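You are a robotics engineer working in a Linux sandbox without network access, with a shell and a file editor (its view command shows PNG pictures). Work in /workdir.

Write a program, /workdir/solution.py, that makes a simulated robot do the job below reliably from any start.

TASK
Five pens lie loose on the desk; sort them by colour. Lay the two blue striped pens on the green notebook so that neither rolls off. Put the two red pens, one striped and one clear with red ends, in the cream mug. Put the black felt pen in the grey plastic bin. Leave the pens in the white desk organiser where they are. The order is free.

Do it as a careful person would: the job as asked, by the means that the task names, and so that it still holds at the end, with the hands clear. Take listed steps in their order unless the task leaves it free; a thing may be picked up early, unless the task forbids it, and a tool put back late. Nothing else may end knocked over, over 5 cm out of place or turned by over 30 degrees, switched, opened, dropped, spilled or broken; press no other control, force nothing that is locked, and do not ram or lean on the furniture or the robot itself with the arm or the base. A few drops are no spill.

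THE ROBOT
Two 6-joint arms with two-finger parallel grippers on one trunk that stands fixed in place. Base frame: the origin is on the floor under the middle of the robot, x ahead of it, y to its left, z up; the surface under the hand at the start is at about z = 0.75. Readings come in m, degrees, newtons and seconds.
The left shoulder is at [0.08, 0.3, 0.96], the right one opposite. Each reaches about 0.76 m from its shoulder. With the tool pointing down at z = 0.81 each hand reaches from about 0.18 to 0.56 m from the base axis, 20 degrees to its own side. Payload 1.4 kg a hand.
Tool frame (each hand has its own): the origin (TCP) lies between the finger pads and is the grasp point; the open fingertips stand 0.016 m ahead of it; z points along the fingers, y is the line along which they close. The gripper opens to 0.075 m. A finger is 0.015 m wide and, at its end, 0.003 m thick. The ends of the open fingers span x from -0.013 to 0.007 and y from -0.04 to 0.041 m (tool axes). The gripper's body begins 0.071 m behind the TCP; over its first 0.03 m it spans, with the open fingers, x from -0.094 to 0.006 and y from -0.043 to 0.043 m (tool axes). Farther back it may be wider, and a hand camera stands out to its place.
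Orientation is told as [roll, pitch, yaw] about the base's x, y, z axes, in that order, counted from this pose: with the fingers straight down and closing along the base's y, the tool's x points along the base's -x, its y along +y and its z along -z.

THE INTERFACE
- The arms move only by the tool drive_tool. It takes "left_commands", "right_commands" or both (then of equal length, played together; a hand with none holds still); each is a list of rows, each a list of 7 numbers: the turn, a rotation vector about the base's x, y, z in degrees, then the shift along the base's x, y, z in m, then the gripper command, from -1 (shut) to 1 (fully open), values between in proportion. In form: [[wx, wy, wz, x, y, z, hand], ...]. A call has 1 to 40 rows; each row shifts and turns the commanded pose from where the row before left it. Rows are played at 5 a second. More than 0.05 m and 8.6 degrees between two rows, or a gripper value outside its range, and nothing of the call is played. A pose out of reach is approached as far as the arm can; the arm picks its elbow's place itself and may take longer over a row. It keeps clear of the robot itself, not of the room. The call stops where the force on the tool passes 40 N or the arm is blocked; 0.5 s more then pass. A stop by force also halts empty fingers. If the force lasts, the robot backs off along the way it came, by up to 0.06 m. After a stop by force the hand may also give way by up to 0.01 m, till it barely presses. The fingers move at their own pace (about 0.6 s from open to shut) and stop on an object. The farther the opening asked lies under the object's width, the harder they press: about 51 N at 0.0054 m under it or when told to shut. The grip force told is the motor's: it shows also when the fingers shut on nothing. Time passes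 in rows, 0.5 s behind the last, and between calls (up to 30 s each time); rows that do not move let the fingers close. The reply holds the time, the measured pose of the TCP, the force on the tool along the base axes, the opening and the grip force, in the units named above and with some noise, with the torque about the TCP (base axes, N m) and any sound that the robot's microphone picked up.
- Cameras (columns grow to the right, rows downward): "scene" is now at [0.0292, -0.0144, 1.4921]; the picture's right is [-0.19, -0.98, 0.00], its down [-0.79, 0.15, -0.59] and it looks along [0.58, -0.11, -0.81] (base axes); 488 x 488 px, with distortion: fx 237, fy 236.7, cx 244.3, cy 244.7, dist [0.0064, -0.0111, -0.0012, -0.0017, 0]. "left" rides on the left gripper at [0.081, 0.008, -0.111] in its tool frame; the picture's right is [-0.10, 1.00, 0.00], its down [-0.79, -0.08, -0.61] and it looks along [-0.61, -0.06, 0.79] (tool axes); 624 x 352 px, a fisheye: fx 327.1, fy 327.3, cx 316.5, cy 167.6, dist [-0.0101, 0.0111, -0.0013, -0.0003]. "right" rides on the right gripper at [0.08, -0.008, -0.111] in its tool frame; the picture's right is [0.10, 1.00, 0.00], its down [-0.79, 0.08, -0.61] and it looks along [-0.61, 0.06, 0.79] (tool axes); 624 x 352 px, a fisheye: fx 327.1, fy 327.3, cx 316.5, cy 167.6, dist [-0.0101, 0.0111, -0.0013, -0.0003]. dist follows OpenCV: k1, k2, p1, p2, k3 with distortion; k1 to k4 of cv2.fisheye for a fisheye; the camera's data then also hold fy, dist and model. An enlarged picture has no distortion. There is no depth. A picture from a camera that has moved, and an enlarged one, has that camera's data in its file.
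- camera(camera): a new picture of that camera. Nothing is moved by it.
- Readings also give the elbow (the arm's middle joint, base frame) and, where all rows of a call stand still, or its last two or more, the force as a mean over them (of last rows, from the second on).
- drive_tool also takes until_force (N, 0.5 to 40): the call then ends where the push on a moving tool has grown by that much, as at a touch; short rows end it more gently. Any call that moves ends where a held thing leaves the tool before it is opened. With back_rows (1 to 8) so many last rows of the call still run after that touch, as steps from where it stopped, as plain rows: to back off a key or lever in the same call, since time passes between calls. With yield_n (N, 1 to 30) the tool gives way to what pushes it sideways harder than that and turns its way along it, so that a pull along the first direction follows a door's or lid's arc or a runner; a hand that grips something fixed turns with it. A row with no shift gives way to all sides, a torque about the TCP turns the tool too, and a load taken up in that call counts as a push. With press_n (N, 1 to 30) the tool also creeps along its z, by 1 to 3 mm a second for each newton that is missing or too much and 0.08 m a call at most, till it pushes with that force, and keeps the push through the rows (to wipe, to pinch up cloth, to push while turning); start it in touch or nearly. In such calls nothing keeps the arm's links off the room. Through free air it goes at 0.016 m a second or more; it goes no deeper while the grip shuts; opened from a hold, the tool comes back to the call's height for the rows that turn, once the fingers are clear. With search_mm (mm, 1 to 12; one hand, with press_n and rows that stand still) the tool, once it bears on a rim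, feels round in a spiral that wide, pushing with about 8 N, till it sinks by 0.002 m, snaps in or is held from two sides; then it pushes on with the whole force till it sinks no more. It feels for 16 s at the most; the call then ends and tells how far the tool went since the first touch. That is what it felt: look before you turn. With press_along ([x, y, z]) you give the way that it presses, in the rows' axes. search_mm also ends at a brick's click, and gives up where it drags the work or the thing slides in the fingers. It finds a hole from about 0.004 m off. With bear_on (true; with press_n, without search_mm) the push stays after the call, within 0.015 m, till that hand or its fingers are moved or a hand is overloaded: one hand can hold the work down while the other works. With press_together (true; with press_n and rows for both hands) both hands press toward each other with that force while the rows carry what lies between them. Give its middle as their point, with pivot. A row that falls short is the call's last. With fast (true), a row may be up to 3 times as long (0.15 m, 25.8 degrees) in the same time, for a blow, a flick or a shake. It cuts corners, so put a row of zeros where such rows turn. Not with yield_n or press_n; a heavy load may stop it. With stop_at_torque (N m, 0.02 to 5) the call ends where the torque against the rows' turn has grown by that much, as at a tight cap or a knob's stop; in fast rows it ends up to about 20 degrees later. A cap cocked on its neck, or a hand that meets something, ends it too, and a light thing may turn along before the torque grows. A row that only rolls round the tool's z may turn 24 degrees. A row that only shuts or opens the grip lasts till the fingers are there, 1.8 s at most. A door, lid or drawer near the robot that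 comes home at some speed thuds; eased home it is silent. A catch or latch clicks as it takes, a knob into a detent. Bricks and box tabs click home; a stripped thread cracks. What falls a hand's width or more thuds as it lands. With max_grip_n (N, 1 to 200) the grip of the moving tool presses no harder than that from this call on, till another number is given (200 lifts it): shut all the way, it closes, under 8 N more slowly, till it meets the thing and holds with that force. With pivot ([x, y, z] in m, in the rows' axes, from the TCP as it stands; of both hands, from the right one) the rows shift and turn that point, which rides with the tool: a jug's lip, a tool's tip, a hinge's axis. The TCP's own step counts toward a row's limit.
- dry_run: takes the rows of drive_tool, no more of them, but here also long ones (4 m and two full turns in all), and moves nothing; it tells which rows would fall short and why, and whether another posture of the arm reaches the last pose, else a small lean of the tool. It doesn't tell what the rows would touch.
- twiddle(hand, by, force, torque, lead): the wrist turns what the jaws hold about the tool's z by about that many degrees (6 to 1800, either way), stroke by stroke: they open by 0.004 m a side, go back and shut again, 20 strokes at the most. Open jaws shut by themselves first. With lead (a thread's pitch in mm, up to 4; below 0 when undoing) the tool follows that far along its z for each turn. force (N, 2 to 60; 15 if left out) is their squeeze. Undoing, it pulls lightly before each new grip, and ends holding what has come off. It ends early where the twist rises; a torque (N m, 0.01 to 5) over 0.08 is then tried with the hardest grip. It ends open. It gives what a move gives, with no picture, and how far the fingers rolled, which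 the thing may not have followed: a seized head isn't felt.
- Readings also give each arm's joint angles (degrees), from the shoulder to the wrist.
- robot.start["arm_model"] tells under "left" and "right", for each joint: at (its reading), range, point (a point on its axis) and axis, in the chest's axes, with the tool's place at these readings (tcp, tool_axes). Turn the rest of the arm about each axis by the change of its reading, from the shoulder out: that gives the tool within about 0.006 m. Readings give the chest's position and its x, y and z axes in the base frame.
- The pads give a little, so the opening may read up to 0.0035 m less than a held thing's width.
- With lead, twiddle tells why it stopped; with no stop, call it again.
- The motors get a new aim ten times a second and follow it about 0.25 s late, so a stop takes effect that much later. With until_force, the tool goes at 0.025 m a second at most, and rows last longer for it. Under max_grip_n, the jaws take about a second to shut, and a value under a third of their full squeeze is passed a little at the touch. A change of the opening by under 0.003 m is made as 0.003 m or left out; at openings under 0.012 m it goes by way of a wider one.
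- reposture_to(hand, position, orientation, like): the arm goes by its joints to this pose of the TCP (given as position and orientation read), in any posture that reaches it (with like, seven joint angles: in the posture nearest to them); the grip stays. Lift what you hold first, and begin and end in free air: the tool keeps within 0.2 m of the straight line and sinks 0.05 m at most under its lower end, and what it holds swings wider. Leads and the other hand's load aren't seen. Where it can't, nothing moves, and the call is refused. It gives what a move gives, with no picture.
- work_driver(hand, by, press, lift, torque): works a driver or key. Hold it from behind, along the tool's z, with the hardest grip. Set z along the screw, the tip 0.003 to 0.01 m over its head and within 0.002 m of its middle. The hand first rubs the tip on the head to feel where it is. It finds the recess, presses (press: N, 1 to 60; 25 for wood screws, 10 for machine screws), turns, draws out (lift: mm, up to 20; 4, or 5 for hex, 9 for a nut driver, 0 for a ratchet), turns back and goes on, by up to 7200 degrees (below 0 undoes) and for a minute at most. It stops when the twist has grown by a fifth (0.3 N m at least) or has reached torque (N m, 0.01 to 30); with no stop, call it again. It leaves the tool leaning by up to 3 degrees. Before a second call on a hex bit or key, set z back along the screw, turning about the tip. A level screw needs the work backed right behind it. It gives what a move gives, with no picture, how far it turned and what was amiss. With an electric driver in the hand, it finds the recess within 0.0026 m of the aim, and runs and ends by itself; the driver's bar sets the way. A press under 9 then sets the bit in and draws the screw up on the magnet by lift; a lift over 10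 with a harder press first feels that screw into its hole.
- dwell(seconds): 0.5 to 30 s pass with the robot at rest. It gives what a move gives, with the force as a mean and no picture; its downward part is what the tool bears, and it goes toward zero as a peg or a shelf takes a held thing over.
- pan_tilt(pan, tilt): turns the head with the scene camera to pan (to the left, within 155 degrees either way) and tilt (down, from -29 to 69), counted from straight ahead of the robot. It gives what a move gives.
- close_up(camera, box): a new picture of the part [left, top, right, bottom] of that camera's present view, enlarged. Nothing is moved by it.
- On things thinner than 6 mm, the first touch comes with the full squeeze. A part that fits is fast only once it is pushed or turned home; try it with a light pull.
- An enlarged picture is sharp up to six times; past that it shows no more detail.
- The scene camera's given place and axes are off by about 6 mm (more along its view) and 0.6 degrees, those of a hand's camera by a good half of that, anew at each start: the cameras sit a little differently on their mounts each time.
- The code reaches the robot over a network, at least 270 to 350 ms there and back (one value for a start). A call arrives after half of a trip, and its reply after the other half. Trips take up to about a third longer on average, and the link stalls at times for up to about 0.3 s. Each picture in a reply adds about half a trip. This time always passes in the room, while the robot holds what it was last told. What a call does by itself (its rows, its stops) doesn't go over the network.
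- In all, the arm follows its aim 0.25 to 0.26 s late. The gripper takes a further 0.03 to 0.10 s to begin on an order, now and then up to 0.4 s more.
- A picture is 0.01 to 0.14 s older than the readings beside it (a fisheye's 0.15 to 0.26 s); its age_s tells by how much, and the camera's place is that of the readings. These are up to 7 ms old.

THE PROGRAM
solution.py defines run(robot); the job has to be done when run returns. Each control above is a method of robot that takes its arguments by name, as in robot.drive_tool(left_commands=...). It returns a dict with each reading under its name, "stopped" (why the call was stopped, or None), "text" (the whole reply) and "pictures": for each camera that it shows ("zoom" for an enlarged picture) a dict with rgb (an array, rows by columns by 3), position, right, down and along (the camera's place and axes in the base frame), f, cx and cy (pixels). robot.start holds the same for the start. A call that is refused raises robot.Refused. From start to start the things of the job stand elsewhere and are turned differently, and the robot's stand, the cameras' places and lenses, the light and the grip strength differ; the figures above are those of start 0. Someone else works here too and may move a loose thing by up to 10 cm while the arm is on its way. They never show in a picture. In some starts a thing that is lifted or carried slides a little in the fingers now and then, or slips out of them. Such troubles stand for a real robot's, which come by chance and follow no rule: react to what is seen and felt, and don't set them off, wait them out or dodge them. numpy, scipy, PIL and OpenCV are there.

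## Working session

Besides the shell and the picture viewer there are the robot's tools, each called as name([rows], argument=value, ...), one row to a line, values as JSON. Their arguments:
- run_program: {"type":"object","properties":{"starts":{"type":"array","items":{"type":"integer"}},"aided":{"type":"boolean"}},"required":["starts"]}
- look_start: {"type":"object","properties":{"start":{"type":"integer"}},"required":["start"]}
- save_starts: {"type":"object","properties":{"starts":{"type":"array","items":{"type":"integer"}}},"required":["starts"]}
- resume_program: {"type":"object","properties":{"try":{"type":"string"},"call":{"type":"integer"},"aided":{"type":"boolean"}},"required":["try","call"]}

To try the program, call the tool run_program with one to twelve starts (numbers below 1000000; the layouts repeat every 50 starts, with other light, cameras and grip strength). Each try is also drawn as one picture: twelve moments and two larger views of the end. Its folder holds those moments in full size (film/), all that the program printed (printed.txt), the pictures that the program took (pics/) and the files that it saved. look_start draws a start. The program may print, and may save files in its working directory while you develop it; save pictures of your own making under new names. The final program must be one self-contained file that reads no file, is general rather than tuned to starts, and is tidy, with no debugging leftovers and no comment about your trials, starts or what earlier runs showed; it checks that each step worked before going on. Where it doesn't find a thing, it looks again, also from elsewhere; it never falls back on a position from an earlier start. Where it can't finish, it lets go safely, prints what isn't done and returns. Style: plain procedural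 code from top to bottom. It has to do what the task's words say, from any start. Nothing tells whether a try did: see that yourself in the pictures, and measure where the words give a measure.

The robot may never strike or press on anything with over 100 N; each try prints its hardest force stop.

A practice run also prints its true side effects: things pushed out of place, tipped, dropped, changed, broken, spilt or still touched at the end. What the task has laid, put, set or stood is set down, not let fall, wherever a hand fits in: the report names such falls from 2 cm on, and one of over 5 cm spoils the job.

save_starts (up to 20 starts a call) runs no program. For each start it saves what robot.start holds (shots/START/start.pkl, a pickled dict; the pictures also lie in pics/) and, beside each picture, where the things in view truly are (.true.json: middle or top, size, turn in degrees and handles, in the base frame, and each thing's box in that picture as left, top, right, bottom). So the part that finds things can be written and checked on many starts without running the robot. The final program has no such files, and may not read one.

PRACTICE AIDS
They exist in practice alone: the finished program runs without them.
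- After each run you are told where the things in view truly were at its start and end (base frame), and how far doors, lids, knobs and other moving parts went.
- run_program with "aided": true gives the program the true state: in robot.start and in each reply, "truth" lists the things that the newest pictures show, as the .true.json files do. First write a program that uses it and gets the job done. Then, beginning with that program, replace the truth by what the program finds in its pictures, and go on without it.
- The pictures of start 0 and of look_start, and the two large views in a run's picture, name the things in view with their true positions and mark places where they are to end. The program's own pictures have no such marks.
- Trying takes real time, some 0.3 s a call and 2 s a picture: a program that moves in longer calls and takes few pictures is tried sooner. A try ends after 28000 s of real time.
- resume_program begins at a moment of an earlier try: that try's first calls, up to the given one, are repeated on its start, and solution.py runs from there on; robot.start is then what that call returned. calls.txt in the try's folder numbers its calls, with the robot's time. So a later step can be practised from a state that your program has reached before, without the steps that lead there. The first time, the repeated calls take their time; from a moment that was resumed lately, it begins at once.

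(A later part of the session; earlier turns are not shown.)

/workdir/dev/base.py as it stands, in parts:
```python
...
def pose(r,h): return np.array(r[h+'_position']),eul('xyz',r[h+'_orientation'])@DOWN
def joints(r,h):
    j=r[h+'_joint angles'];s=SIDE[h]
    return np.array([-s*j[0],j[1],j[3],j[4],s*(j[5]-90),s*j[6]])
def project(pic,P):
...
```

run_program(starts=[1,2,12,17], aided=true)

```text
start 1: the program ran to its end; ended at 121 s after 71 calls; force stops 0; side effects: none; picture: runs/003_start1/film.png
truly, at the start (base frame, m): clear gel pen middle [0.317, 0.15, 0.754], turned -90.0 degrees; mug middle [0.542, 0.259, 0.797], turned -52.0 degrees; striped ballpoint pen middle [0.317, 0.09, 0.754], turned -90.0 degrees; felt pen middle [0.317, 0.03, 0.754], turned -90.0 degrees; parts bin middle [0.54, 0.038, 0.812], turned 175.0 degrees; striped ballpoint pen middle [0.317, -0.03, 0.754], turned -90.0 degrees; notebook middle [0.331, -0.323, 0.756], turned -165.0 degrees; striped ballpoint pen middle [0.317, -0.09, 0.754], turned -90.0 degrees; new sealing strip middle [0.5, -0.3, 0.754], turned -90.0 degrees; new sealing strip length middle [0.5, -0.258, 0.753], turned to 0.0 degrees (shut 0.0, open 50.0); new sealing strip length middle [0.5, -0.342, 0.753], turned to 0.0 degrees (shut 0.0, open 50.0); new sealing strip length middle [0.5, -0.216, 0.753], turned to -0.0 degrees (shut 0.0, open 50.0); new sealing strip length middle [0.5, -0.384, 0.753], turned to -0.0 degrees (shut 0.0, open 50.0); new sealing strip length middle [0.5, -0.174, 0.753], turned to -0.0 degrees (shut 0.0, open 50.0); new sealing strip length middle [0.5, -0.426, 0.753], turned to -0.0 degrees (shut 0.0, open 50.0); steel screw dish middle [0.562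, -0.215, 0.76], turned -90.0 degrees
truly, at the end (base frame, m): clear gel pen middle [0.317, 0.15, 0.754], turned -90.0 degrees; mug middle [0.542, 0.259, 0.797], turned -52.0 degrees; striped ballpoint pen middle [0.317, 0.09, 0.754], turned -90.0 degrees; felt pen middle [0.317, 0.03, 0.754], turned -90.0 degrees; parts bin middle [0.54, 0.038, 0.812], turned 175.0 degrees; striped ballpoint pen middle [0.317, -0.03, 0.754], turned -90.0 degrees; notebook middle [0.331, -0.323, 0.756], turned -165.0 degrees; striped ballpoint pen middle [0.317, -0.09, 0.754], turned -90.0 degrees; new sealing strip length middle [0.5, -0.426, 0.753], turned to -0.0 degrees (shut 0.0, open 50.0); new foam gasket middle [0.502, -0.63, 0.753], turned -90.0 degrees; new sealing strip length middle [0.5, -0.384, 0.753], turned to -0.0 degrees (shut 0.0, open 50.0); new sealing strip length middle [0.5, -0.342, 0.753], turned to 0.0 degrees (shut 0.0, open 50.0); pink mouse rear side button middle [0.549, 0.655, 0.772], slid to -0.0 (shut 0.0, open 0.001); pink mouse front side button middle [0.551, 0.669, 0.771], slid to -0.0 (shut 0.0, open 0.001); new sealing strip middle [0.5, -0.3, 0.754], turned -90.0 degrees; round mouse mat middle [0.567, 0.618, 0.751], turned -90.0 degrees
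truly, parts that move: new sealing strip length turns from 0 (shut) to 50 (open) degrees: 0 at the start, 0 to 0 on the way, 0 at the end; new sealing strip length turns from 0 (shut) to 50 (open) degrees: 0 at the start, 0 to 0 on the way, 0 at the end; new sealing strip length turns from 0 (shut) to 50 (open) degrees: -0 at the start, -0 to -0 on the way, -0 at the end; new sealing strip length turns from 0 (shut) to 50 (open) degrees: -0 at the start, -0 to -0 on the way, -0 at the end; new sealing strip length turns from 0 (shut) to 50 (open) degrees: -0 at the start, -0 to -0 on the way, -0 at the end; new sealing strip length turns from 0 (shut) to 50 (open) degrees: -0 at the start, -0 to -0 on the way, -0 at the end; pink mouse rear side button slides from 0 (shut) to 1 (open) mm: -0 at the start, -0 to -0 on the way, -0 at the end; pink mouse front side button slides from 0 (shut) to 1 (open) mm: -0 at the start, -0 to -0 on the way, -0 at the end

start 2: the program ran to its end; ended at 119 s after 71 calls; force stops 0; side effects: none; picture: runs/003_start2/film.png
truly, at the start (base frame, m): clear gel pen middle [0.317, 0.15, 0.754], turned -90.0 degrees; mug middle [0.551, 0.275, 0.797], turned 157.0 degrees; striped ballpoint pen middle [0.317, 0.09, 0.754], turned -90.0 degrees; felt pen middle [0.317, 0.03, 0.754], turned -90.0 degrees; parts bin middle [0.531, -0.037, 0.812], turned 180.0 degrees; striped ballpoint pen middle [0.317, -0.03, 0.754], turned -90.0 degrees; notebook middle [0.338, -0.355, 0.756], turned 88.0 degrees; striped ballpoint pen middle [0.317, -0.09, 0.754], turned -90.0 degrees; new sealing strip middle [0.5, -0.3, 0.754], turned -90.0 degrees; new sealing strip length middle [0.5, -0.342, 0.753], turned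 to 0.0 degrees (shut 0.0, open 50.0); new sealing strip length middle [0.5, -0.258, 0.753], turned to 0.0 degrees (shut 0.0, open 50.0); new sealing strip length middle [0.5, -0.384, 0.753], turned to -0.0 degrees (shut 0.0, open 50.0); new sealing strip length middle [0.5, -0.216, 0.753], turned to -0.0 degrees (shut 0.0, open 50.0); new sealing strip length middle [0.5, -0.426, 0.753], turned to -0.0 degrees (shut 0.0, open 50.0); new sealing strip length middle [0.5, -0.174, 0.753], turned to -0.0 degrees (shut 0.0, open 50.0); steel screw dish middle [0.562, -0.215, 0.76], turned -90.0 degrees
truly, at the end (base frame, m): clear gel pen middle [0.317, 0.15, 0.754], turned -90.0 degrees; mug middle [0.551, 0.275, 0.797], turned 157.0 degrees; striped ballpoint pen middle [0.317, 0.09, 0.754], turned -90.0 degrees; felt pen middle [0.317, 0.03, 0.754], turned -90.0 degrees; parts bin middle [0.531, -0.037, 0.812], turned 180.0 degrees; striped ballpoint pen middle [0.317, -0.03, 0.754], turned -90.0 degrees; notebook middle [0.338, -0.355, 0.756], turned 88.0 degrees; striped ballpoint pen middle [0.317, -0.09, 0.754], turned -90.0 degrees; new sealing strip length middle [0.5, -0.426, 0.753], turned to -0.0 degrees (shut 0.0, open 50.0); new foam gasket middle [0.502, -0.63, 0.753], turned -90.0 degrees; new sealing strip length middle [0.5, -0.384, 0.753], turned to -0.0 degrees (shut 0.0, open 50.0); new sealing strip length middle [0.5, -0.342, 0.753], turned to 0.0 degrees (shut 0.0, open 50.0); new sealing strip middle [0.5, -0.3, 0.754], turned -90.0 degrees; round mouse mat middle [0.567, 0.618, 0.751], turned -90.0 degrees; pink mouse middle [0.579, 0.655, 0.769], turned -8.0 degrees; pink mouse left button middle [0.57, 0.689, 0.774], slid to -0.0 (shut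 0.0, open 0.001)
truly, parts that move: new sealing strip length turns from 0 (shut) to 50 (open) degrees: 0 at the start, 0 to 0 on the way, 0 at the end; new sealing strip length turns from 0 (shut) to 50 (open) degrees: 0 at the start, 0 to 0 on the way, 0 at the end; new sealing strip length turns from 0 (shut) to 50 (open) degrees: -0 at the start, -0 to -0 on the way, -0 at the end; new sealing strip length turns from 0 (shut) to 50 (open) degrees: -0 at the start, -0 to -0 on the way, -0 at the end; new sealing strip length turns from 0 (shut) to 50 (open) degrees: -0 at the start, -0 to -0 on the way, -0 at the end; new sealing strip length turns from 0 (shut) to 50 (open) degrees: -0 at the start, -0 to -0 on the way, -0 at the end; pink mouse left button slides from 0 (shut) to 1 (open) mm: -0 at the start, -0 to -0 on the way, -0 at the end; pink mouse right button slides from 0 (shut) to 1 (open) mm: -0 at the start, -0 to -0 on the way, -0 at the end

start 12: the program ran to its end; ended at 118 s after 71 calls; force stops 0; side effects: none; picture: runs/003_start12/film.png
truly, at the start (base frame, m): clear gel pen middle [0.417, 0.15, 0.754], turned -90.0 degrees; mug middle [0.587, 0.333, 0.797], turned 108.0 degrees; striped ballpoint pen middle [0.417, 0.09, 0.754], turned -90.0 degrees; felt pen middle [0.417, 0.03, 0.754], turned -90.0 degrees; parts bin middle [0.722, -0.034, 0.812], turned 60.0 degrees; striped ballpoint pen middle [0.417, -0.03, 0.754], turned -90.0 degrees; notebook middle [0.456, -0.295, 0.756], turned 15.0 degrees; striped ballpoint pen middle [0.417, -0.09, 0.754], turned -90.0 degrees; new sealing strip middle [0.6, -0.3, 0.754], turned -90.0 degrees; new sealing strip length middle [0.6, -0.342, 0.753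], turned to 0.0 degrees (shut 0.0, open 50.0); new sealing strip length middle [0.6, -0.258, 0.753], turned to 0.0 degrees (shut 0.0, open 50.0); new sealing strip length middle [0.6, -0.384, 0.753], turned to -0.0 degrees (shut 0.0, open 50.0); new sealing strip length middle [0.6, -0.216, 0.753], turned to -0.0 degrees (shut 0.0, open 50.0); new sealing strip length middle [0.6, -0.426, 0.753], turned to -0.0 degrees (shut 0.0, open 50.0); new sealing strip length middle [0.6, -0.174, 0.753], turned to -0.0 degrees (shut 0.0, open 50.0); steel screw dish middle [0.662, -0.215, 0.76], turned -90.0 degrees
truly, at the end (base frame, m): clear gel pen middle [0.417, 0.15, 0.754], turned -90.0 degrees; mug middle [0.587, 0.333, 0.797], turned 108.0 degrees; striped ballpoint pen middle [0.417, 0.09, 0.754], turned -90.0 degrees; felt pen middle [0.417, 0.03, 0.754], turned -90.0 degrees; parts bin middle [0.722, -0.034, 0.812], turned 60.0 degrees; striped ballpoint pen middle [0.417, -0.03, 0.754], turned -90.0 degrees; notebook middle [0.456, -0.295, 0.756], turned 15.0 degrees; striped ballpoint pen middle [0.417, -0.09, 0.754], turned -90.0 degrees; new sealing strip length middle [0.6, -0.426, 0.753], turned to -0.0 degrees (shut 0.0, open 50.0); new foam gasket middle [0.602, -0.63, 0.753], turned -90.0 degrees; new sealing strip length middle [0.6, -0.384, 0.753], turned to -0.0 degrees (shut 0.0, open 50.0)
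truly, parts that move: new sealing strip length turns from 0 (shut) to 50 (open) degrees: 0 at the start, 0 to 0 on the way, 0 at the end; new sealing strip length turns from 0 (shut) to 50 (open) degrees: 0 at the start, 0 to 0 on the way, 0 at the end; new sealing strip length turns from 0 (shut) to 50 (open) degrees: -0 at the start, -0 to -0 on the way, -0 at the end; new sealing strip length turns from 0 (shut) to 50 (open) degrees: -0 at the start, -0 to -0 on the way, -0 at the end; new sealing strip length turns from 0 (shut) to 50 (open) degrees: -0 at the start, -0 to -0 on the way, -0 at the end; new sealing strip length turns from 0 (shut) to 50 (open) degrees: -0 at the start, -0 to -0 on the way, -0 at the end; rubber sealing strip length turns from 0 (shut) to 50 (open) degrees: -0 at the start, -0 to -0 on the way, -0 at the end; rubber sealing strip length turns from 0 (shut) to 50 (open) degrees: 0 at the start, 0 to 0 on the way, 0 at the end

start 17: the program ran to its end; ended at 114 s after 71 calls; force stops 0; side effects: none; picture: runs/003_start17/film.png
truly, at the start (base frame, m): clear gel pen middle [0.367, 0.2, 0.754], turned -90.0 degrees; mug middle [0.597, 0.332, 0.797], turned 132.0 degrees; striped ballpoint pen middle [0.367, 0.14, 0.754], turned -90.0 degrees; felt pen middle [0.367, 0.08, 0.754], turned -90.0 degrees; parts bin middle [0.571, 0.072, 0.812], turned -90.0 degrees; striped ballpoint pen middle [0.367, 0.02, 0.754], turned -90.0 degrees; notebook middle [0.385, -0.304, 0.756], turned 55.0 degrees; striped ballpoint pen middle [0.367, -0.04, 0.754], turned -90.0 degrees; new sealing strip length middle [0.55, -0.292, 0.753], turned to 0.0 degrees (shut 0.0, open 50.0); new sealing strip length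 middle [0.55, -0.334, 0.753], turned to -0.0 degrees (shut 0.0, open 50.0); new sealing strip middle [0.55, -0.25, 0.754], turned -90.0 degrees; new sealing strip length middle [0.55, -0.376, 0.753], turned to -0.0 degrees (shut 0.0, open 50.0); new sealing strip length middle [0.55, -0.208, 0.753], turned to 0.0 degrees (shut 0.0, open 50.0); new sealing strip length middle [0.55, -0.166, 0.753], turned to -0.0 degrees (shut 0.0, open 50.0); new sealing strip length middle [0.55, -0.124, 0.753], turned to -0.0 degrees (shut 0.0, open 50.0); steel screw dish middle [0.612, -0.165, 0.76], turned -90.0 degrees
truly, at the end (base frame, m): clear gel pen middle [0.367, 0.2, 0.754], turned -90.0 degrees; mug middle [0.597, 0.332, 0.797], turned 132.0 degrees; striped ballpoint pen middle [0.367, 0.14, 0.754], turned -90.0 degrees; felt pen middle [0.367, 0.08, 0.754], turned -90.0 degrees; parts bin middle [0.571, 0.072, 0.812], turned -90.0 degrees; striped ballpoint pen middle [0.367, 0.02, 0.754], turned -90.0 degrees; notebook middle [0.385, -0.304, 0.756], turned 55.0 degrees; striped ballpoint pen middle [0.367, -0.04, 0.754], turned -90.0 degrees; new foam gasket middle [0.552, -0.58, 0.753], turned -90.0 degrees; new sealing strip length middle [0.55, -0.376, 0.753], turned to -0.0 degrees (shut 0.0, open 50.0); new sealing strip length middle [0.55, -0.334, 0.753], turned to -0.0 degrees (shut 0.0, open 50.0); new sealing strip length middle [0.55, -0.292, 0.753], turned to 0.0 degrees (shut 0.0, open 50.0)
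truly, parts that move: new sealing strip length turns from 0 (shut) to 50 (open) degrees: 0 at the start, 0 to 0 on the way, 0 at the end; new sealing strip length turns from 0 (shut) to 50 (open) degrees: -0 at the start, -0 to -0 on the way, -0 at the end; new sealing strip length turns from 0 (shut) to 50 (open) degrees: -0 at the start, -0 to -0 on the way, -0 at the end; new sealing strip length turns from 0 (shut) to 50 (open) degrees: 0 at the start, 0 to 0 on the way, 0 at the end; new sealing strip length turns from 0 (shut) to 50 (open) degrees: -0 at the start, -0 to -0 on the way, -0 at the end; new sealing strip length turns from 0 (shut) to 50 (open) degrees: -0 at the start, -0 to -0 on the way, -0 at the end; rubber sealing strip length turns from 0 (shut) to 50 (open) degrees: -0 at the start, -0 to -0 on the way, -0 at the end; rubber sealing strip length turns from 0 (shut) to 50 (open) degrees: 0 at the start, 0 to 0 on the way, 0 at the end
```

```bash
cd /workdir/dev; python3 -c "
from base import *
rows=[]
for s in (1,12,17):
    L=pickle.load(open(f'../runs/003_start{s}/log.pkl','rb'))
    rows.append(np.hstack([L[i][1]['rgb'][:,:,::-1] for i in (1,2,5)]))
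cv2.imwrite('a.png',np.vstack(rows))
"
```

```text
(no output)
```

View /workdir/dev/a.png

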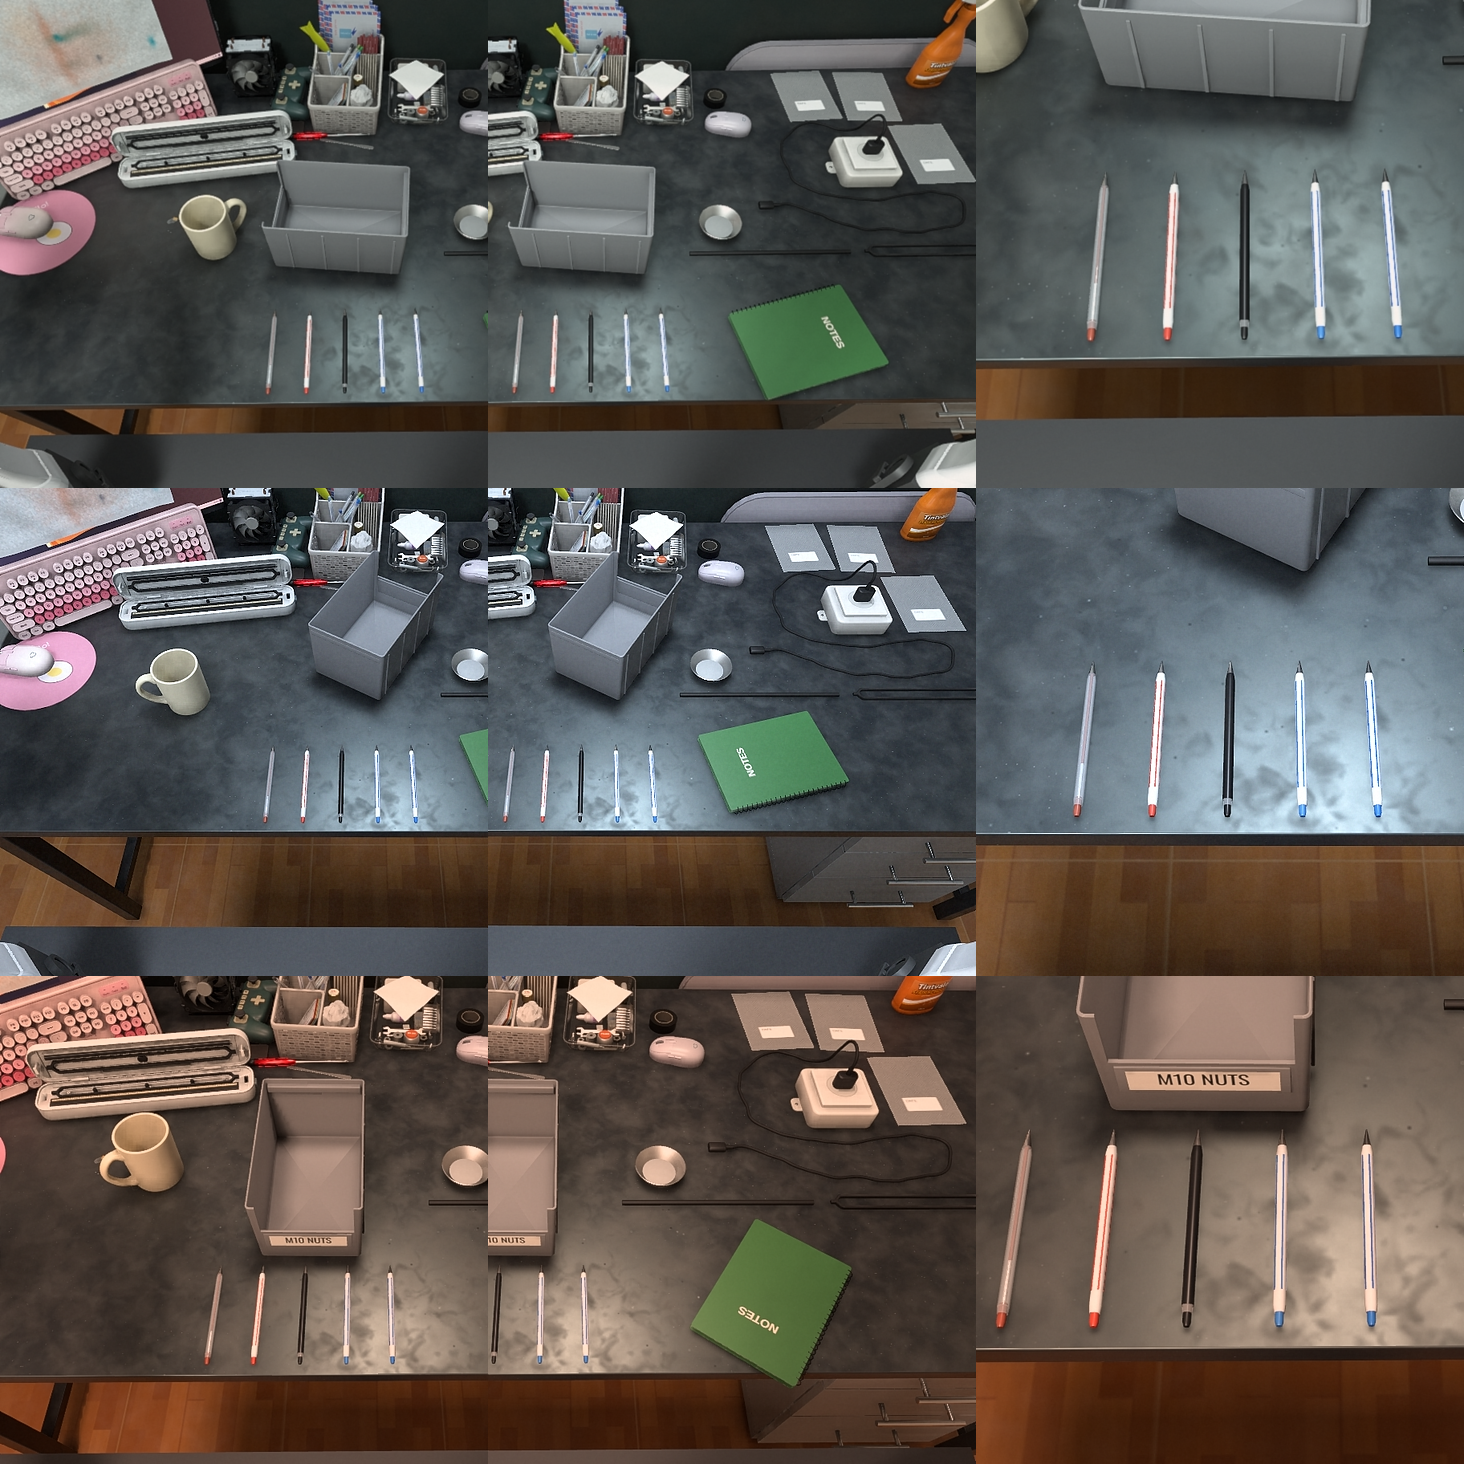

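```bash
cd /workdir/dev; cat > vis.py <<'EOF'
from base import *
from scipy import ndimage as ndi
DESK=0.75
def sample(pic,P,img=None):
    uv=project(pic,P).astype(np.float32)
    return cv2.remap(pic['rgb'].astype(np.float32) if img is None else img,uv[...,0],uv[...,1],cv2.INTER_LINEAR,borderMode=cv2.BORDER_REPLICATE)
def strip(pic,c,d,us,vs,img=None):
    n=np.cross([0,0,1],d);n/=np.linalg.norm(n)
    return sample(pic,c+us[None,:,None]*d+vs[:,None,None]*n,img)
def ray(pic,uv):
    uv=np.asarray(uv,float)
    x=(uv[...,0]-pic['cx'])/pic['f'];y=(uv[...,1]-pic['cy'])/pic.get('fy',pic['f']);z=np.ones_like(x)
    if pic.get('model')=='fisheye':
        r=np.hypot(x,y)+1e-12;t=r;k=pic['dist']
        for _ in range(6): t=r/(1+k[0]*t**2+k[1]*t**4+k[2]*t**6+k[3]*t**8)
        z=r/np.tan(t)
    d=np.stack([x,y,z],-1)@np.array([pic['right'],pic['down'],pic['along']])
    return d/np.linalg.norm(d,axis=-1,keepdims=True)
EOF
python3 -c "
from vis import *
cols=[]
for s in (1,17):
    L=pickle.load(open(f'../runs/003_start{s}/log.pkl','rb'))
    pens=[t for t in L[0][2] if 'pen' in t['name']]
    cols.append(np.vstack([strip(L[5][1],np.array(t['centre']),np.array([1.,0,0]),np.arange(-.1,.1,.00025),np.arange(-.02,.02,.00025)) for t in pens[:4]]))
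cv2.imwrite('a.png',np.hstack(cols)[:,:,::-1])
L=pickle.load(open(f'../runs/003_start12/log.pkl','rb'))
im=[cv2.resize(L[i][1]['rgb'][:,:,::-1],None,fx=.7,fy=.7) for i in (6,7,8,9,20,21,22,23)]
cv2.imwrite('b.png',np.vstack([np.hstack(im[:4]),np.hstack(im[4:])]))
"
```

```text
[ WARN:0@0.444] global loadsave.cpp:1063 imwrite_ Unsupported depth image for selected encoder is fallbacked to CV_8U.
```

View /workdir/dev/a.png

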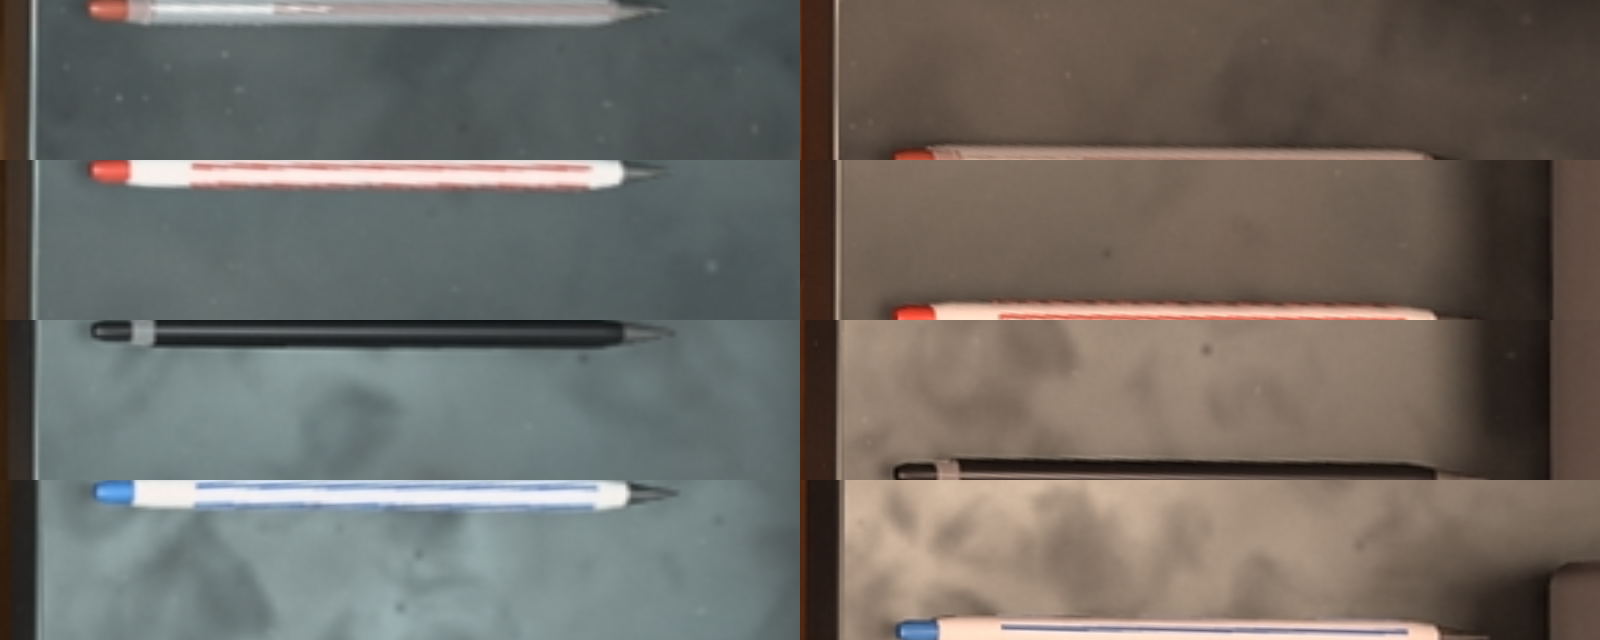

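View /workdir/dev/b.png

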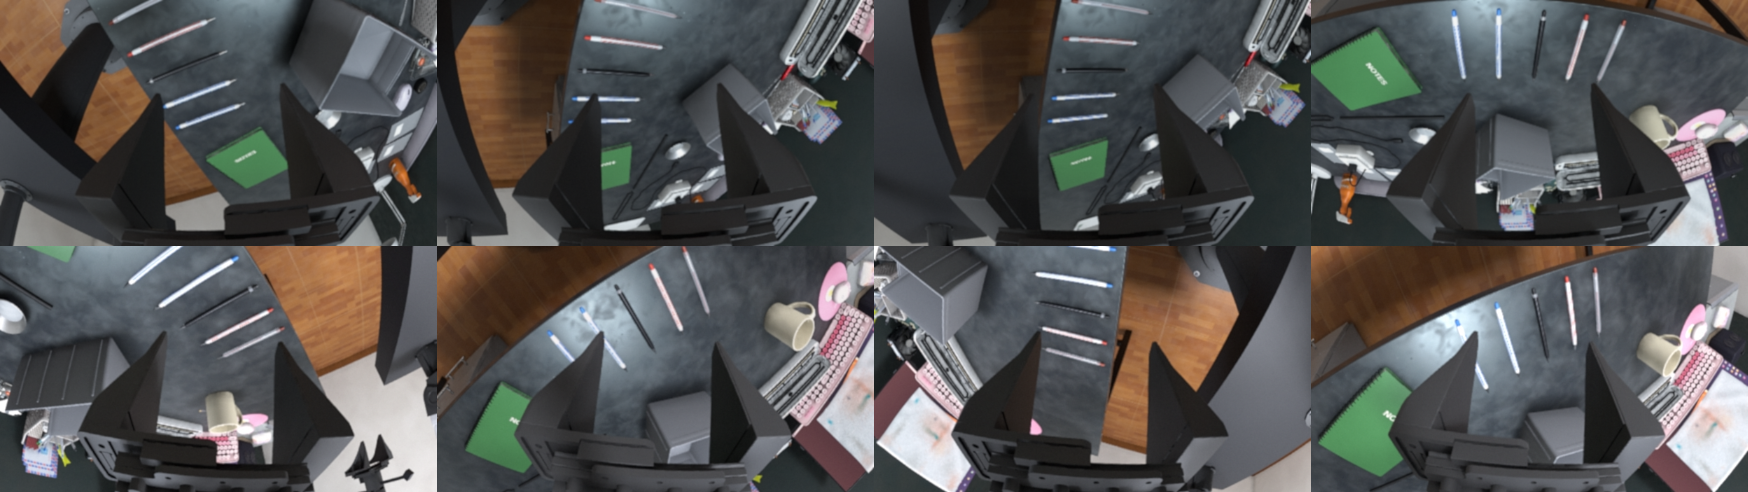

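```bash
cd /workdir/dev; cat >> vis.py <<'EOF'
PEN_Z=DESK+.004
def on_plane(pic,uv,z):
    d=ray(pic,uv);return pic['position']+d*((z-pic['position'][2])/d[...,2])[...,None]
def prepare(pic,cast=None):
    log=np.log(pic['rgb'].astype(np.float32)+12)
    if cast is None:
        tint=(log-log.mean(2,keepdims=True))[(pic['rgb'].max(2)<230)&(pic['rgb'].min(2)>35)][::7]
        cast=np.median(tint,0)
        for _ in range(5):
            d=np.linalg.norm(tint-cast,axis=1);cast=np.median(tint[d<=np.percentile(d,40)],0)
    pic['log']=(log-cast).astype(np.float32);pic['cast']=cast
    return pic
def grid(box,step,z):
    X,Y=np.meshgrid(np.arange(box[0],box[1],step),np.arange(box[2],box[3],step),indexing='ij')
    return np.dstack([X,Y,np.full_like(X,z)])
def inside(pic,P,m=1):
    uv=project(pic,P);h,w=pic['rgb'].shape[:2]
    return (uv[...,0]>m)&(uv[...,1]>m)&(uv[...,0]<w-1-m)&(uv[...,1]<h-1-m)
def tint(img,colour):
    r,g,b=img[...,0],img[...,1],img[...,2]
    if colour=='red': return r-g-0.7*np.abs(g-b-0.1)+0.07
    if colour=='blue': return 0.75*np.minimum(b-r,3*(b-g))
    return g-np.maximum(r,b)
VS=np.arange(-.009,.00901,.0005)
def relief(pic,start,d,us):
    s=strip(pic,start,d,us,VS,pic['log'])
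    w=np.linspace(0,1,len(VS))[:,None,None]
    return s-(s[:4].mean(0)*(1-w)+s[-4:].mean(0)*w),s
def trace_pen(pic,cap,d,colour):
    us=np.arange(-.005,.125,.001)
    for _ in range(3):
        rel,_s=relief(pic,cap,d,us)
        e=np.abs(rel.reshape(len(VS),13,10,3).mean(2)).max(2)
        e=np.clip(e/(e.max(0)+1e-6)-.25,0,.35)+1e-6
        off=(e*VS[:,None]).sum(0)/e.sum(0);u=us.reshape(13,10).mean(1);w=np.ones(13)
        for _k in range(4):
            line=np.polyfit(u,off,1,w=w);w=1/(1+((off-np.polyval(line,u))/.0005)**2)**.5
        n=np.cross([0,0,1],d);cap=cap+n*line[1];d=d+n*line[0];d/=np.linalg.norm(d)
    us=np.arange(-.06,.2,.0005)
    rel,s=relief(pic,cap,d,us)
    mid=np.abs(VS)<.0026
    lum=s.mean(2) if colour=='black' else s.max(2)
    sign=-1 if colour=='black' else 1
    sides=sign*(lum[mid].mean(0)-np.array([lum[2:7].mean(0),lum[-7:-2].mean(0)]))
    ridge=sides.min(0)
    def step(x,n):return ndi.correlate1d(x,np.r_[-np.ones(n),0,np.ones(n)]/n,mode='nearest')
    def peak(x,lo,hi):
        i=np.argmax(np.where((us>lo)&(us<hi),x,-9));return us[i],x[i]
    def level(x,lo,hi,q=50):return np.percentile(x[(us>lo)&(us<hi)],q)
    if colour=='black':
        k=np.r_[np.full(16,.5/16),np.full(11,-1/11),np.full(16,.5/16)]
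        u0,mark=peak(ndi.correlate1d(sides.mean(0),k),-.012,.03);u0-=.008
    else:
        u0,mark=peak(ndi.uniform_filter1d(tint(s[mid].mean(0),colour),20),-.008,.008)
    u1,drop=peak(-step(sides.mean(0),12),u0+.108,u0+.150)
    body=level(ridge,u0+.015,u1-.005)
    stripe=tint(np.median(s[:,(us>u0+.025)&(us<u1-.015)],1),colour)[np.abs(VS)<.004].max() if colour!='black' else 0
    return dict(colour=colour,cap=cap+u0*d,end=cap+u1*d,axis=d,mark=mark,drop=drop,body=body,low=level(ridge,u0+.015,u1-.005,15),stripe=stripe,
        beyond=max(level(ridge,u0-.035,u0-.01),level(ridge,u1+.018,u1+.045)),span=u1-u0,centre=cap+((u0+u1)/2+.004)*d)
def pen_seeds(pic,box,z):
    P=grid(box,.001,z);top=sample(pic,P,pic['log']);ok=inside(pic,P)
    seeds=[]
    for colour in('red','blue'):
        t=cv2.GaussianBlur(tint(top,colour),(0,0),1.5)
        n,lab,st,cen=cv2.connectedComponentsWithStats(((t>.27)&(t>.6*ndi.maximum_filter(t,21))&ok).astype(np.uint8))
        for i in range(1,n):
            if not 15<st[i,4]<170 or max(st[i,2:4])>20:continue
            cap=P[lab==i].mean(0)
            a=np.radians(np.arange(0,360,1.5));D=np.c_[np.cos(a),np.sin(a),0*a];N=np.cross([0,0,1],D)
            us=np.arange(.01,.12,.004);vs=np.array([-.0075,-.002,0,.002,.0075])
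            Q=cap+D[:,None,None]*us[None,:,None,None]+N[:,None,None]*vs[None,None,:,None]
            s=sample(pic,Q.reshape(len(a),-1,3),pic['log']).reshape(len(a),len(us),5,3).max(3)
            r=s[...,1:4].mean(2)-np.maximum(s[...,0],s[...,4])
            seeds.append((cap,D[np.clip(r,-.05,.25).mean(1).argmax()],colour))
    lum=cv2.resize(top.mean(2),None,fx=.5,fy=.5,interpolation=cv2.INTER_AREA);lum=cv2.GaussianBlur(lum,(0,0),.6)
    best=np.full(lum.shape,-1.);way=np.zeros(lum.shape)
    for a in np.radians(np.arange(0,180,3)):
        d=np.array([np.cos(a),np.sin(a)]);n=np.array([-d[1],d[0]])*3.5
        sh=lambda v:cv2.warpAffine(lum,np.array([[1,0,v[1]],[0,1,v[0]]]),lum.shape[::-1],borderMode=cv2.BORDER_REPLICATE)
        r=np.clip(np.minimum(sh(n),sh(-n))-lum,-.1,.3)
        k=np.zeros((101,101),np.float32);t=np.arange(-49,49.1,.5)
        np.add.at(k,tuple(np.rint(50+t*d[:,None]).astype(int)),np.where(np.abs(t)<=33,1,-1)/133)
        sc=cv2.filter2D(r,-1,k,borderType=cv2.BORDER_CONSTANT);way[sc>best]=a;best=np.maximum(best,sc)
    for i,j in zip(*np.nonzero((best>.08)&(best==ndi.maximum_filter(best,15)))):
        c=P[min(2*i,len(P)-1),min(2*j,P.shape[1]-1)];d=np.array([np.cos(way[i,j]),np.sin(way[i,j]),0])
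        seeds+=[(c-.062*d,d,'black'),(c+.062*d,-d,'black')]
    return seeds
def find_pens(pic,box,z=PEN_Z,raw=False):
    found=[]
    for cap,d,colour in pen_seeds(pic,box,z):
        p=trace_pen(pic,cap,d,colour)
        p['ok']=bool(p['mark']>.2 and p['drop']>.05 and inside(pic,np.array([p['cap'],p['end']]),3).all() and
              (p['low']>.1 and p['beyond']<.4*p['body'] if colour=='black' else p['body']>.04 and p['low']>-.03))
        if p['ok'] or raw: found.append(p)
    if raw: return found
    found.sort(key=lambda p:-p['mark']);keep=[]
    for p in found:
        if all(np.linalg.norm(p['centre']-k['centre'])>.025 or p['colour']!=k['colour'] or (p['colour']!='black' and np.linalg.norm(p['cap']-k['cap'])>.006) for k in keep):keep.append(p)
    return keep
EOF
cat > t1.py <<'EOF'
from vis import *
np.set_printoptions(precision=3,suppress=True)
for s in (1,12,17):
    L=pickle.load(open(f'../runs/003_start{s}/log.pkl','rb'))
    for i in (2,5):
        pic=prepare(L[i][1]);t=time.time()
        f=find_pens(pic,(.2,.7,-.55,.45),raw=True)
        print(s,i,pic['cast'],round(time.time()-t,2),len(f))
        if s==12 or i==2:
          for p in f:
            if p['ok']: print('   ',p['ok'],p['colour'],p['centre'][:2],' '.join(f"{k}={p[k]:.3f}" for k in('mark','drop','body','low','stripe','beyond','span')))
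EOF
python3 t1.py
```

```text
1 2 [-0.029  0.014  0.016] 1.01 105
    True red [ 0.284 -0.107] mark=0.277 drop=0.068 body=0.332 low=0.224 stripe=-0.016 beyond=0.461 span=0.125
    True red [0.313 0.073] mark=0.575 drop=0.724 body=0.768 low=0.743 stripe=0.196 beyond=-0.022 span=0.128
    True red [0.312 0.133] mark=0.430 drop=0.418 body=0.617 low=0.575 stripe=0.071 beyond=0.001 span=0.127
    True blue [ 0.315 -0.107] mark=0.447 drop=0.739 body=0.380 low=0.322 stripe=0.111 beyond=-0.007 span=0.129
    True blue [ 0.314 -0.047] mark=0.372 drop=0.705 body=0.400 low=0.378 stripe=0.106 beyond=-0.005 span=0.129
    True black [0.313 0.013] mark=0.732 drop=0.553 body=0.787 low=0.690 stripe=0.000 beyond=-0.015 span=0.128
    True black [0.317 0.013] mark=0.235 drop=0.810 body=0.787 low=0.691 stripe=0.000 beyond=-0.015 span=0.128
    True black [ 0.654 -0.55 ] mark=0.218 drop=0.346 body=0.171 low=0.121 stripe=0.000 beyond=-0.010 span=0.115
1 5 [-0.072  0.034  0.037] 0.93 77
12 2 [-0.092  0.003  0.088] 1.49 201
    True red [ 0.211 -0.416] mark=0.267 drop=0.314 body=0.123 low=0.074 stripe=0.218 beyond=-0.344 span=0.111
    True red [ 0.211 -0.416] mark=0.266 drop=0.328 body=0.113 low=0.067 stripe=0.235 beyond=-0.329 span=0.111
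    True red [0.385 0.145] mark=0.264 drop=0.074 body=0.553 low=0.415 stripe=0.135 beyond=0.147 span=0.133
    True red [0.417 0.084] mark=0.634 drop=0.881 body=0.631 low=0.567 stripe=0.241 beyond=-0.037 span=0.130
    True red [0.417 0.145] mark=0.493 drop=0.374 body=0.566 low=0.521 stripe=0.105 beyond=0.014 span=0.129
    True blue [ 0.417 -0.098] mark=0.469 drop=0.978 body=0.234 low=0.090 stripe=0.097 beyond=-0.022 span=0.131
    True blue [ 0.416 -0.037] mark=0.424 drop=0.708 body=0.261 low=0.178 stripe=0.070 beyond=0.002 span=0.131
    True black [0.411 0.023] mark=0.368 drop=1.129 body=1.243 low=0.974 stripe=0.000 beyond=-0.013 span=0.146
    True black [0.416 0.023] mark=0.984 drop=0.881 body=1.252 low=0.995 stripe=0.000 beyond=-0.018 span=0.130
    True black [ 0.423 -0.203] mark=0.239 drop=0.050 body=0.246 low=0.211 stripe=0.000 beyond=0.002 span=0.145
12 5 [-0.11   0.017  0.093] 0.88 74
    True red [0.385 0.145] mark=0.303 drop=0.063 body=0.525 low=0.475 stripe=0.285 beyond=0.081 span=0.131
    True red [0.417 0.084] mark=0.834 drop=0.822 body=0.618 low=0.566 stripe=0.507 beyond=-0.028 span=0.131
    True red [0.416 0.144] mark=0.617 drop=0.506 body=0.535 low=0.508 stripe=0.187 beyond=0.003 span=0.130
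    True blue [ 0.416 -0.098] mark=0.584 drop=1.002 body=0.244 low=0.103 stripe=0.306 beyond=-0.018 span=0.131
    True blue [ 0.416 -0.037] mark=0.490 drop=0.877 body=0.264 low=0.181 stripe=0.218 beyond=-0.002 span=0.131
    True black [0.416 0.023] mark=1.036 drop=0.756 body=0.933 low=0.890 stripe=0.000 beyond=-0.021 span=0.130
    True black [0.411 0.023] mark=0.208 drop=1.277 body=0.934 low=0.881 stripe=0.000 beyond=-0.009 span=0.147
    True black [0.619 0.014] mark=0.267 drop=0.184 body=0.207 low=0.145 stripe=0.000 beyond=-0.035 span=0.150
17 2 [ 0.14  -0.012 -0.128] 1.05 130
    True blue [ 0.366 -0.022] mark=0.435 drop=0.878 body=0.232 low=0.119 stripe=0.114 beyond=-0.008 span=0.130
    True blue [0.366 0.039] mark=0.406 drop=0.721 body=0.387 low=0.329 stripe=0.109 beyond=-0.013 span=0.130
    True black [0.365 0.099] mark=0.846 drop=0.745 body=0.825 low=0.758 stripe=0.000 beyond=-0.003 span=0.130
    True black [0.368 0.099] mark=0.353 drop=0.886 body=0.825 low=0.757 stripe=0.000 beyond=-0.005 span=0.130
    True black [ 0.676 -0.417] mark=0.210 drop=0.232 body=0.308 low=0.172 stripe=0.000 beyond=-0.014 span=0.142
17 5 [ 0.126 -0.001 -0.125] 1.65 318
```

```bash
cd /workdir/dev; cat > t1.py <<'EOF'
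from vis import *
np.set_printoptions(precision=2,suppress=True,linewidth=200)
for s,dy in ((1,-.017),(12,-.006),(17,.019)):
    L=pickle.load(open(f'../runs/003_start{s}/log.pkl','rb'))
    pens=[t for t in L[0][2] if 'pen' in t['name']]
    for i in (1,5):
        pic=prepare(L[i][1]);out=[]
        for t in pens[:2]:
            c=np.array(t['centre'])+[-.068,dy,0];P=grid((c[0]-.01,c[0]+.01,c[1]-.01,c[1]+.01),.001,PEN_Z)
            top=cv2.GaussianBlur(sample(pic,P,pic['log']),(0,0),1.5).reshape(-1,3);v=top[(top[:,0]-top[:,1]).argmax()];out.append(-np.diff(v))
        out.append(-np.diff(sample(pic,(c+[-.06,0,0])[None,None],pic['log'])[0,0]))
        print(s,i,*out,inside(pic,c))
EOF
python3 t1.py
```

```text
1 1 [0.45 0.1 ] [0.64 0.07] [0.43 0.49] True
1 5 [0.59 0.15] [0.83 0.13] [0.49 0.52] True
12 1 [0.44 0.1 ] [0.63 0.07] [0.45 0.46] True
12 5 [0.57 0.14] [0.76 0.12] [0.51 0.5 ] True
17 1 [0.5  0.13] [0.71 0.11] [0.41 0.5 ] True
17 5 [0.61 0.15] [0.84 0.13] [0.45 0.5 ] True
```

```bash
cd /workdir/dev; sed -i 's/return r-g-0.7\*np.abs(g-b-0.1)+0.07/return r-g-1.5*np.maximum(np.abs(g-b-0.11)-0.08,0)/' vis.py; cat > t2.py <<'EOF'
from vis import *
from scipy.optimize import least_squares
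import sys
np.set_printoptions(precision=1,suppress=True,linewidth=200)
def moved(pic,p,R,x):
    dR=Rot.from_rotvec(x[3:]).as_matrix();o=dict(pic)
    o['position']=p+x[:3]+dR@(pic['position']-p)
    for k in('right','down','along'):o[k]=dR@pic[k]
    return o
OUT=[]
for s in (1,2,12,17):
    L=pickle.load(open(f'../runs/003_start{s}/log.pkl','rb'))
    pens=sorted([np.array(t['centre']) for t in L[0][2] if 'pen' in t['name']],key=lambda c:-c[1]);m=pens[2]
    for h,pic,r in L[6:]:
        prepare(pic);f=find_pens(pic,(m[0]-.14,m[0]+.14,m[1]-.2,m[1]+.2))
        f=[p for p in f if p['axis'][0]>.95 and p['drop']>.15]
        X=[];U=[]
        for col,idx in(('red',(0,1)),('black',(2,)),('blue',(3,4))):
            g=sorted([p for p in f if p['colour']==col],key=lambda p:-p['centre'][1])
            if len(g)==len(idx):
                for p,i in zip(g,idx):
                    X+=[pens[i]+[-.068,0,0],pens[i]+[.0615,0,0]];U+=[project(pic,p['cap']),project(pic,p['end'])]
        if len(X)<8: continue
        p,R=pose(r,h);X=np.array(X);U=np.array(U)
        o=least_squares(lambda x:(project(moved(pic,p,R,x),X)-U).ravel(),np.zeros(6),loss='soft_l1',f_scale=.5)
        e=np.abs(o.fun).max()
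        if e<1.5:
            OUT.append((s,h,{k:v for k,v in pic.items() if k not in('rgb','log')},r,X,U))
            if s in(1,12):print(s,h,joints(r,h).round(),'dp',o.x[:3]*1000,'dR',np.degrees(o.x[3:]),'tool',R.T@np.degrees(o.x[3:]),round(e,1))
pickle.dump(OUT,open('cal.pkl','wb'));print(len(OUT))
EOF
python3 t2.py
```

```text
1 left [-68.  16.  93.  70.  19.  78.] dp [ 0.4  4.7 -7.2] dR [ 2.3  1.8 -1.8] tool [-1.9  1.2  2.6] 1.2
1 left [-43.  18.  93.  68. -15.  27.] dp [-2.3  2.1 -3. ] dR [ 0.2  0.2 -2. ] tool [-0.3  0.8  1.9] 0.8
1 left [-12.  -3. 120.  63. -25.  34.] dp [-3.5 -3.3  2.1] dR [-0.6 -0.4 -1.8] tool [0.2 0.5 1.9] 0.9
12 left [-54.  24.  80.  69.  18.  64.] dp [ 8.2  3.  -6.7] dR [ 0.5 -0.5  0.8] tool [-0.6 -0.5 -0.6] 0.8
7
```

```bash
cd /workdir/dev; cat > t3.py <<'EOF'
from vis import *
ims=[]
for s,ii in ((1,(6,9,20,21)),(12,(6,9,20,22))):
    L=pickle.load(open(f'../runs/003_start{s}/log.pkl','rb'))
    m=np.mean([t['centre'] for t in L[0][2] if 'pen' in t['name']],0)
    for i in ii:
        h,pic,r=L[i];box=(m[0]-.14,m[0]+.14,m[1]-.2,m[1]+.2)
        prepare(pic);f=find_pens(pic,box)
        im=sample(pic,grid(box,.001,PEN_Z)).astype(np.uint8)[:,:,::-1].copy()
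        px=lambda p:(int((p[1]-box[2])*1000),int((p[0]-box[0])*1000))
        for p in f:
            cv2.circle(im,px(p['cap']),7,(0,255,0),1);cv2.circle(im,px(p['end']),7,(0,255,255),1)
        ims.append(im)
cv2.imwrite('a.png',np.vstack([np.hstack([i[:280,:400] for i in ims[:4]]),np.hstack([i[:280,:400] for i in ims[4:]])]))
EOF
python3 t3.py
```

```text
(no output)
```

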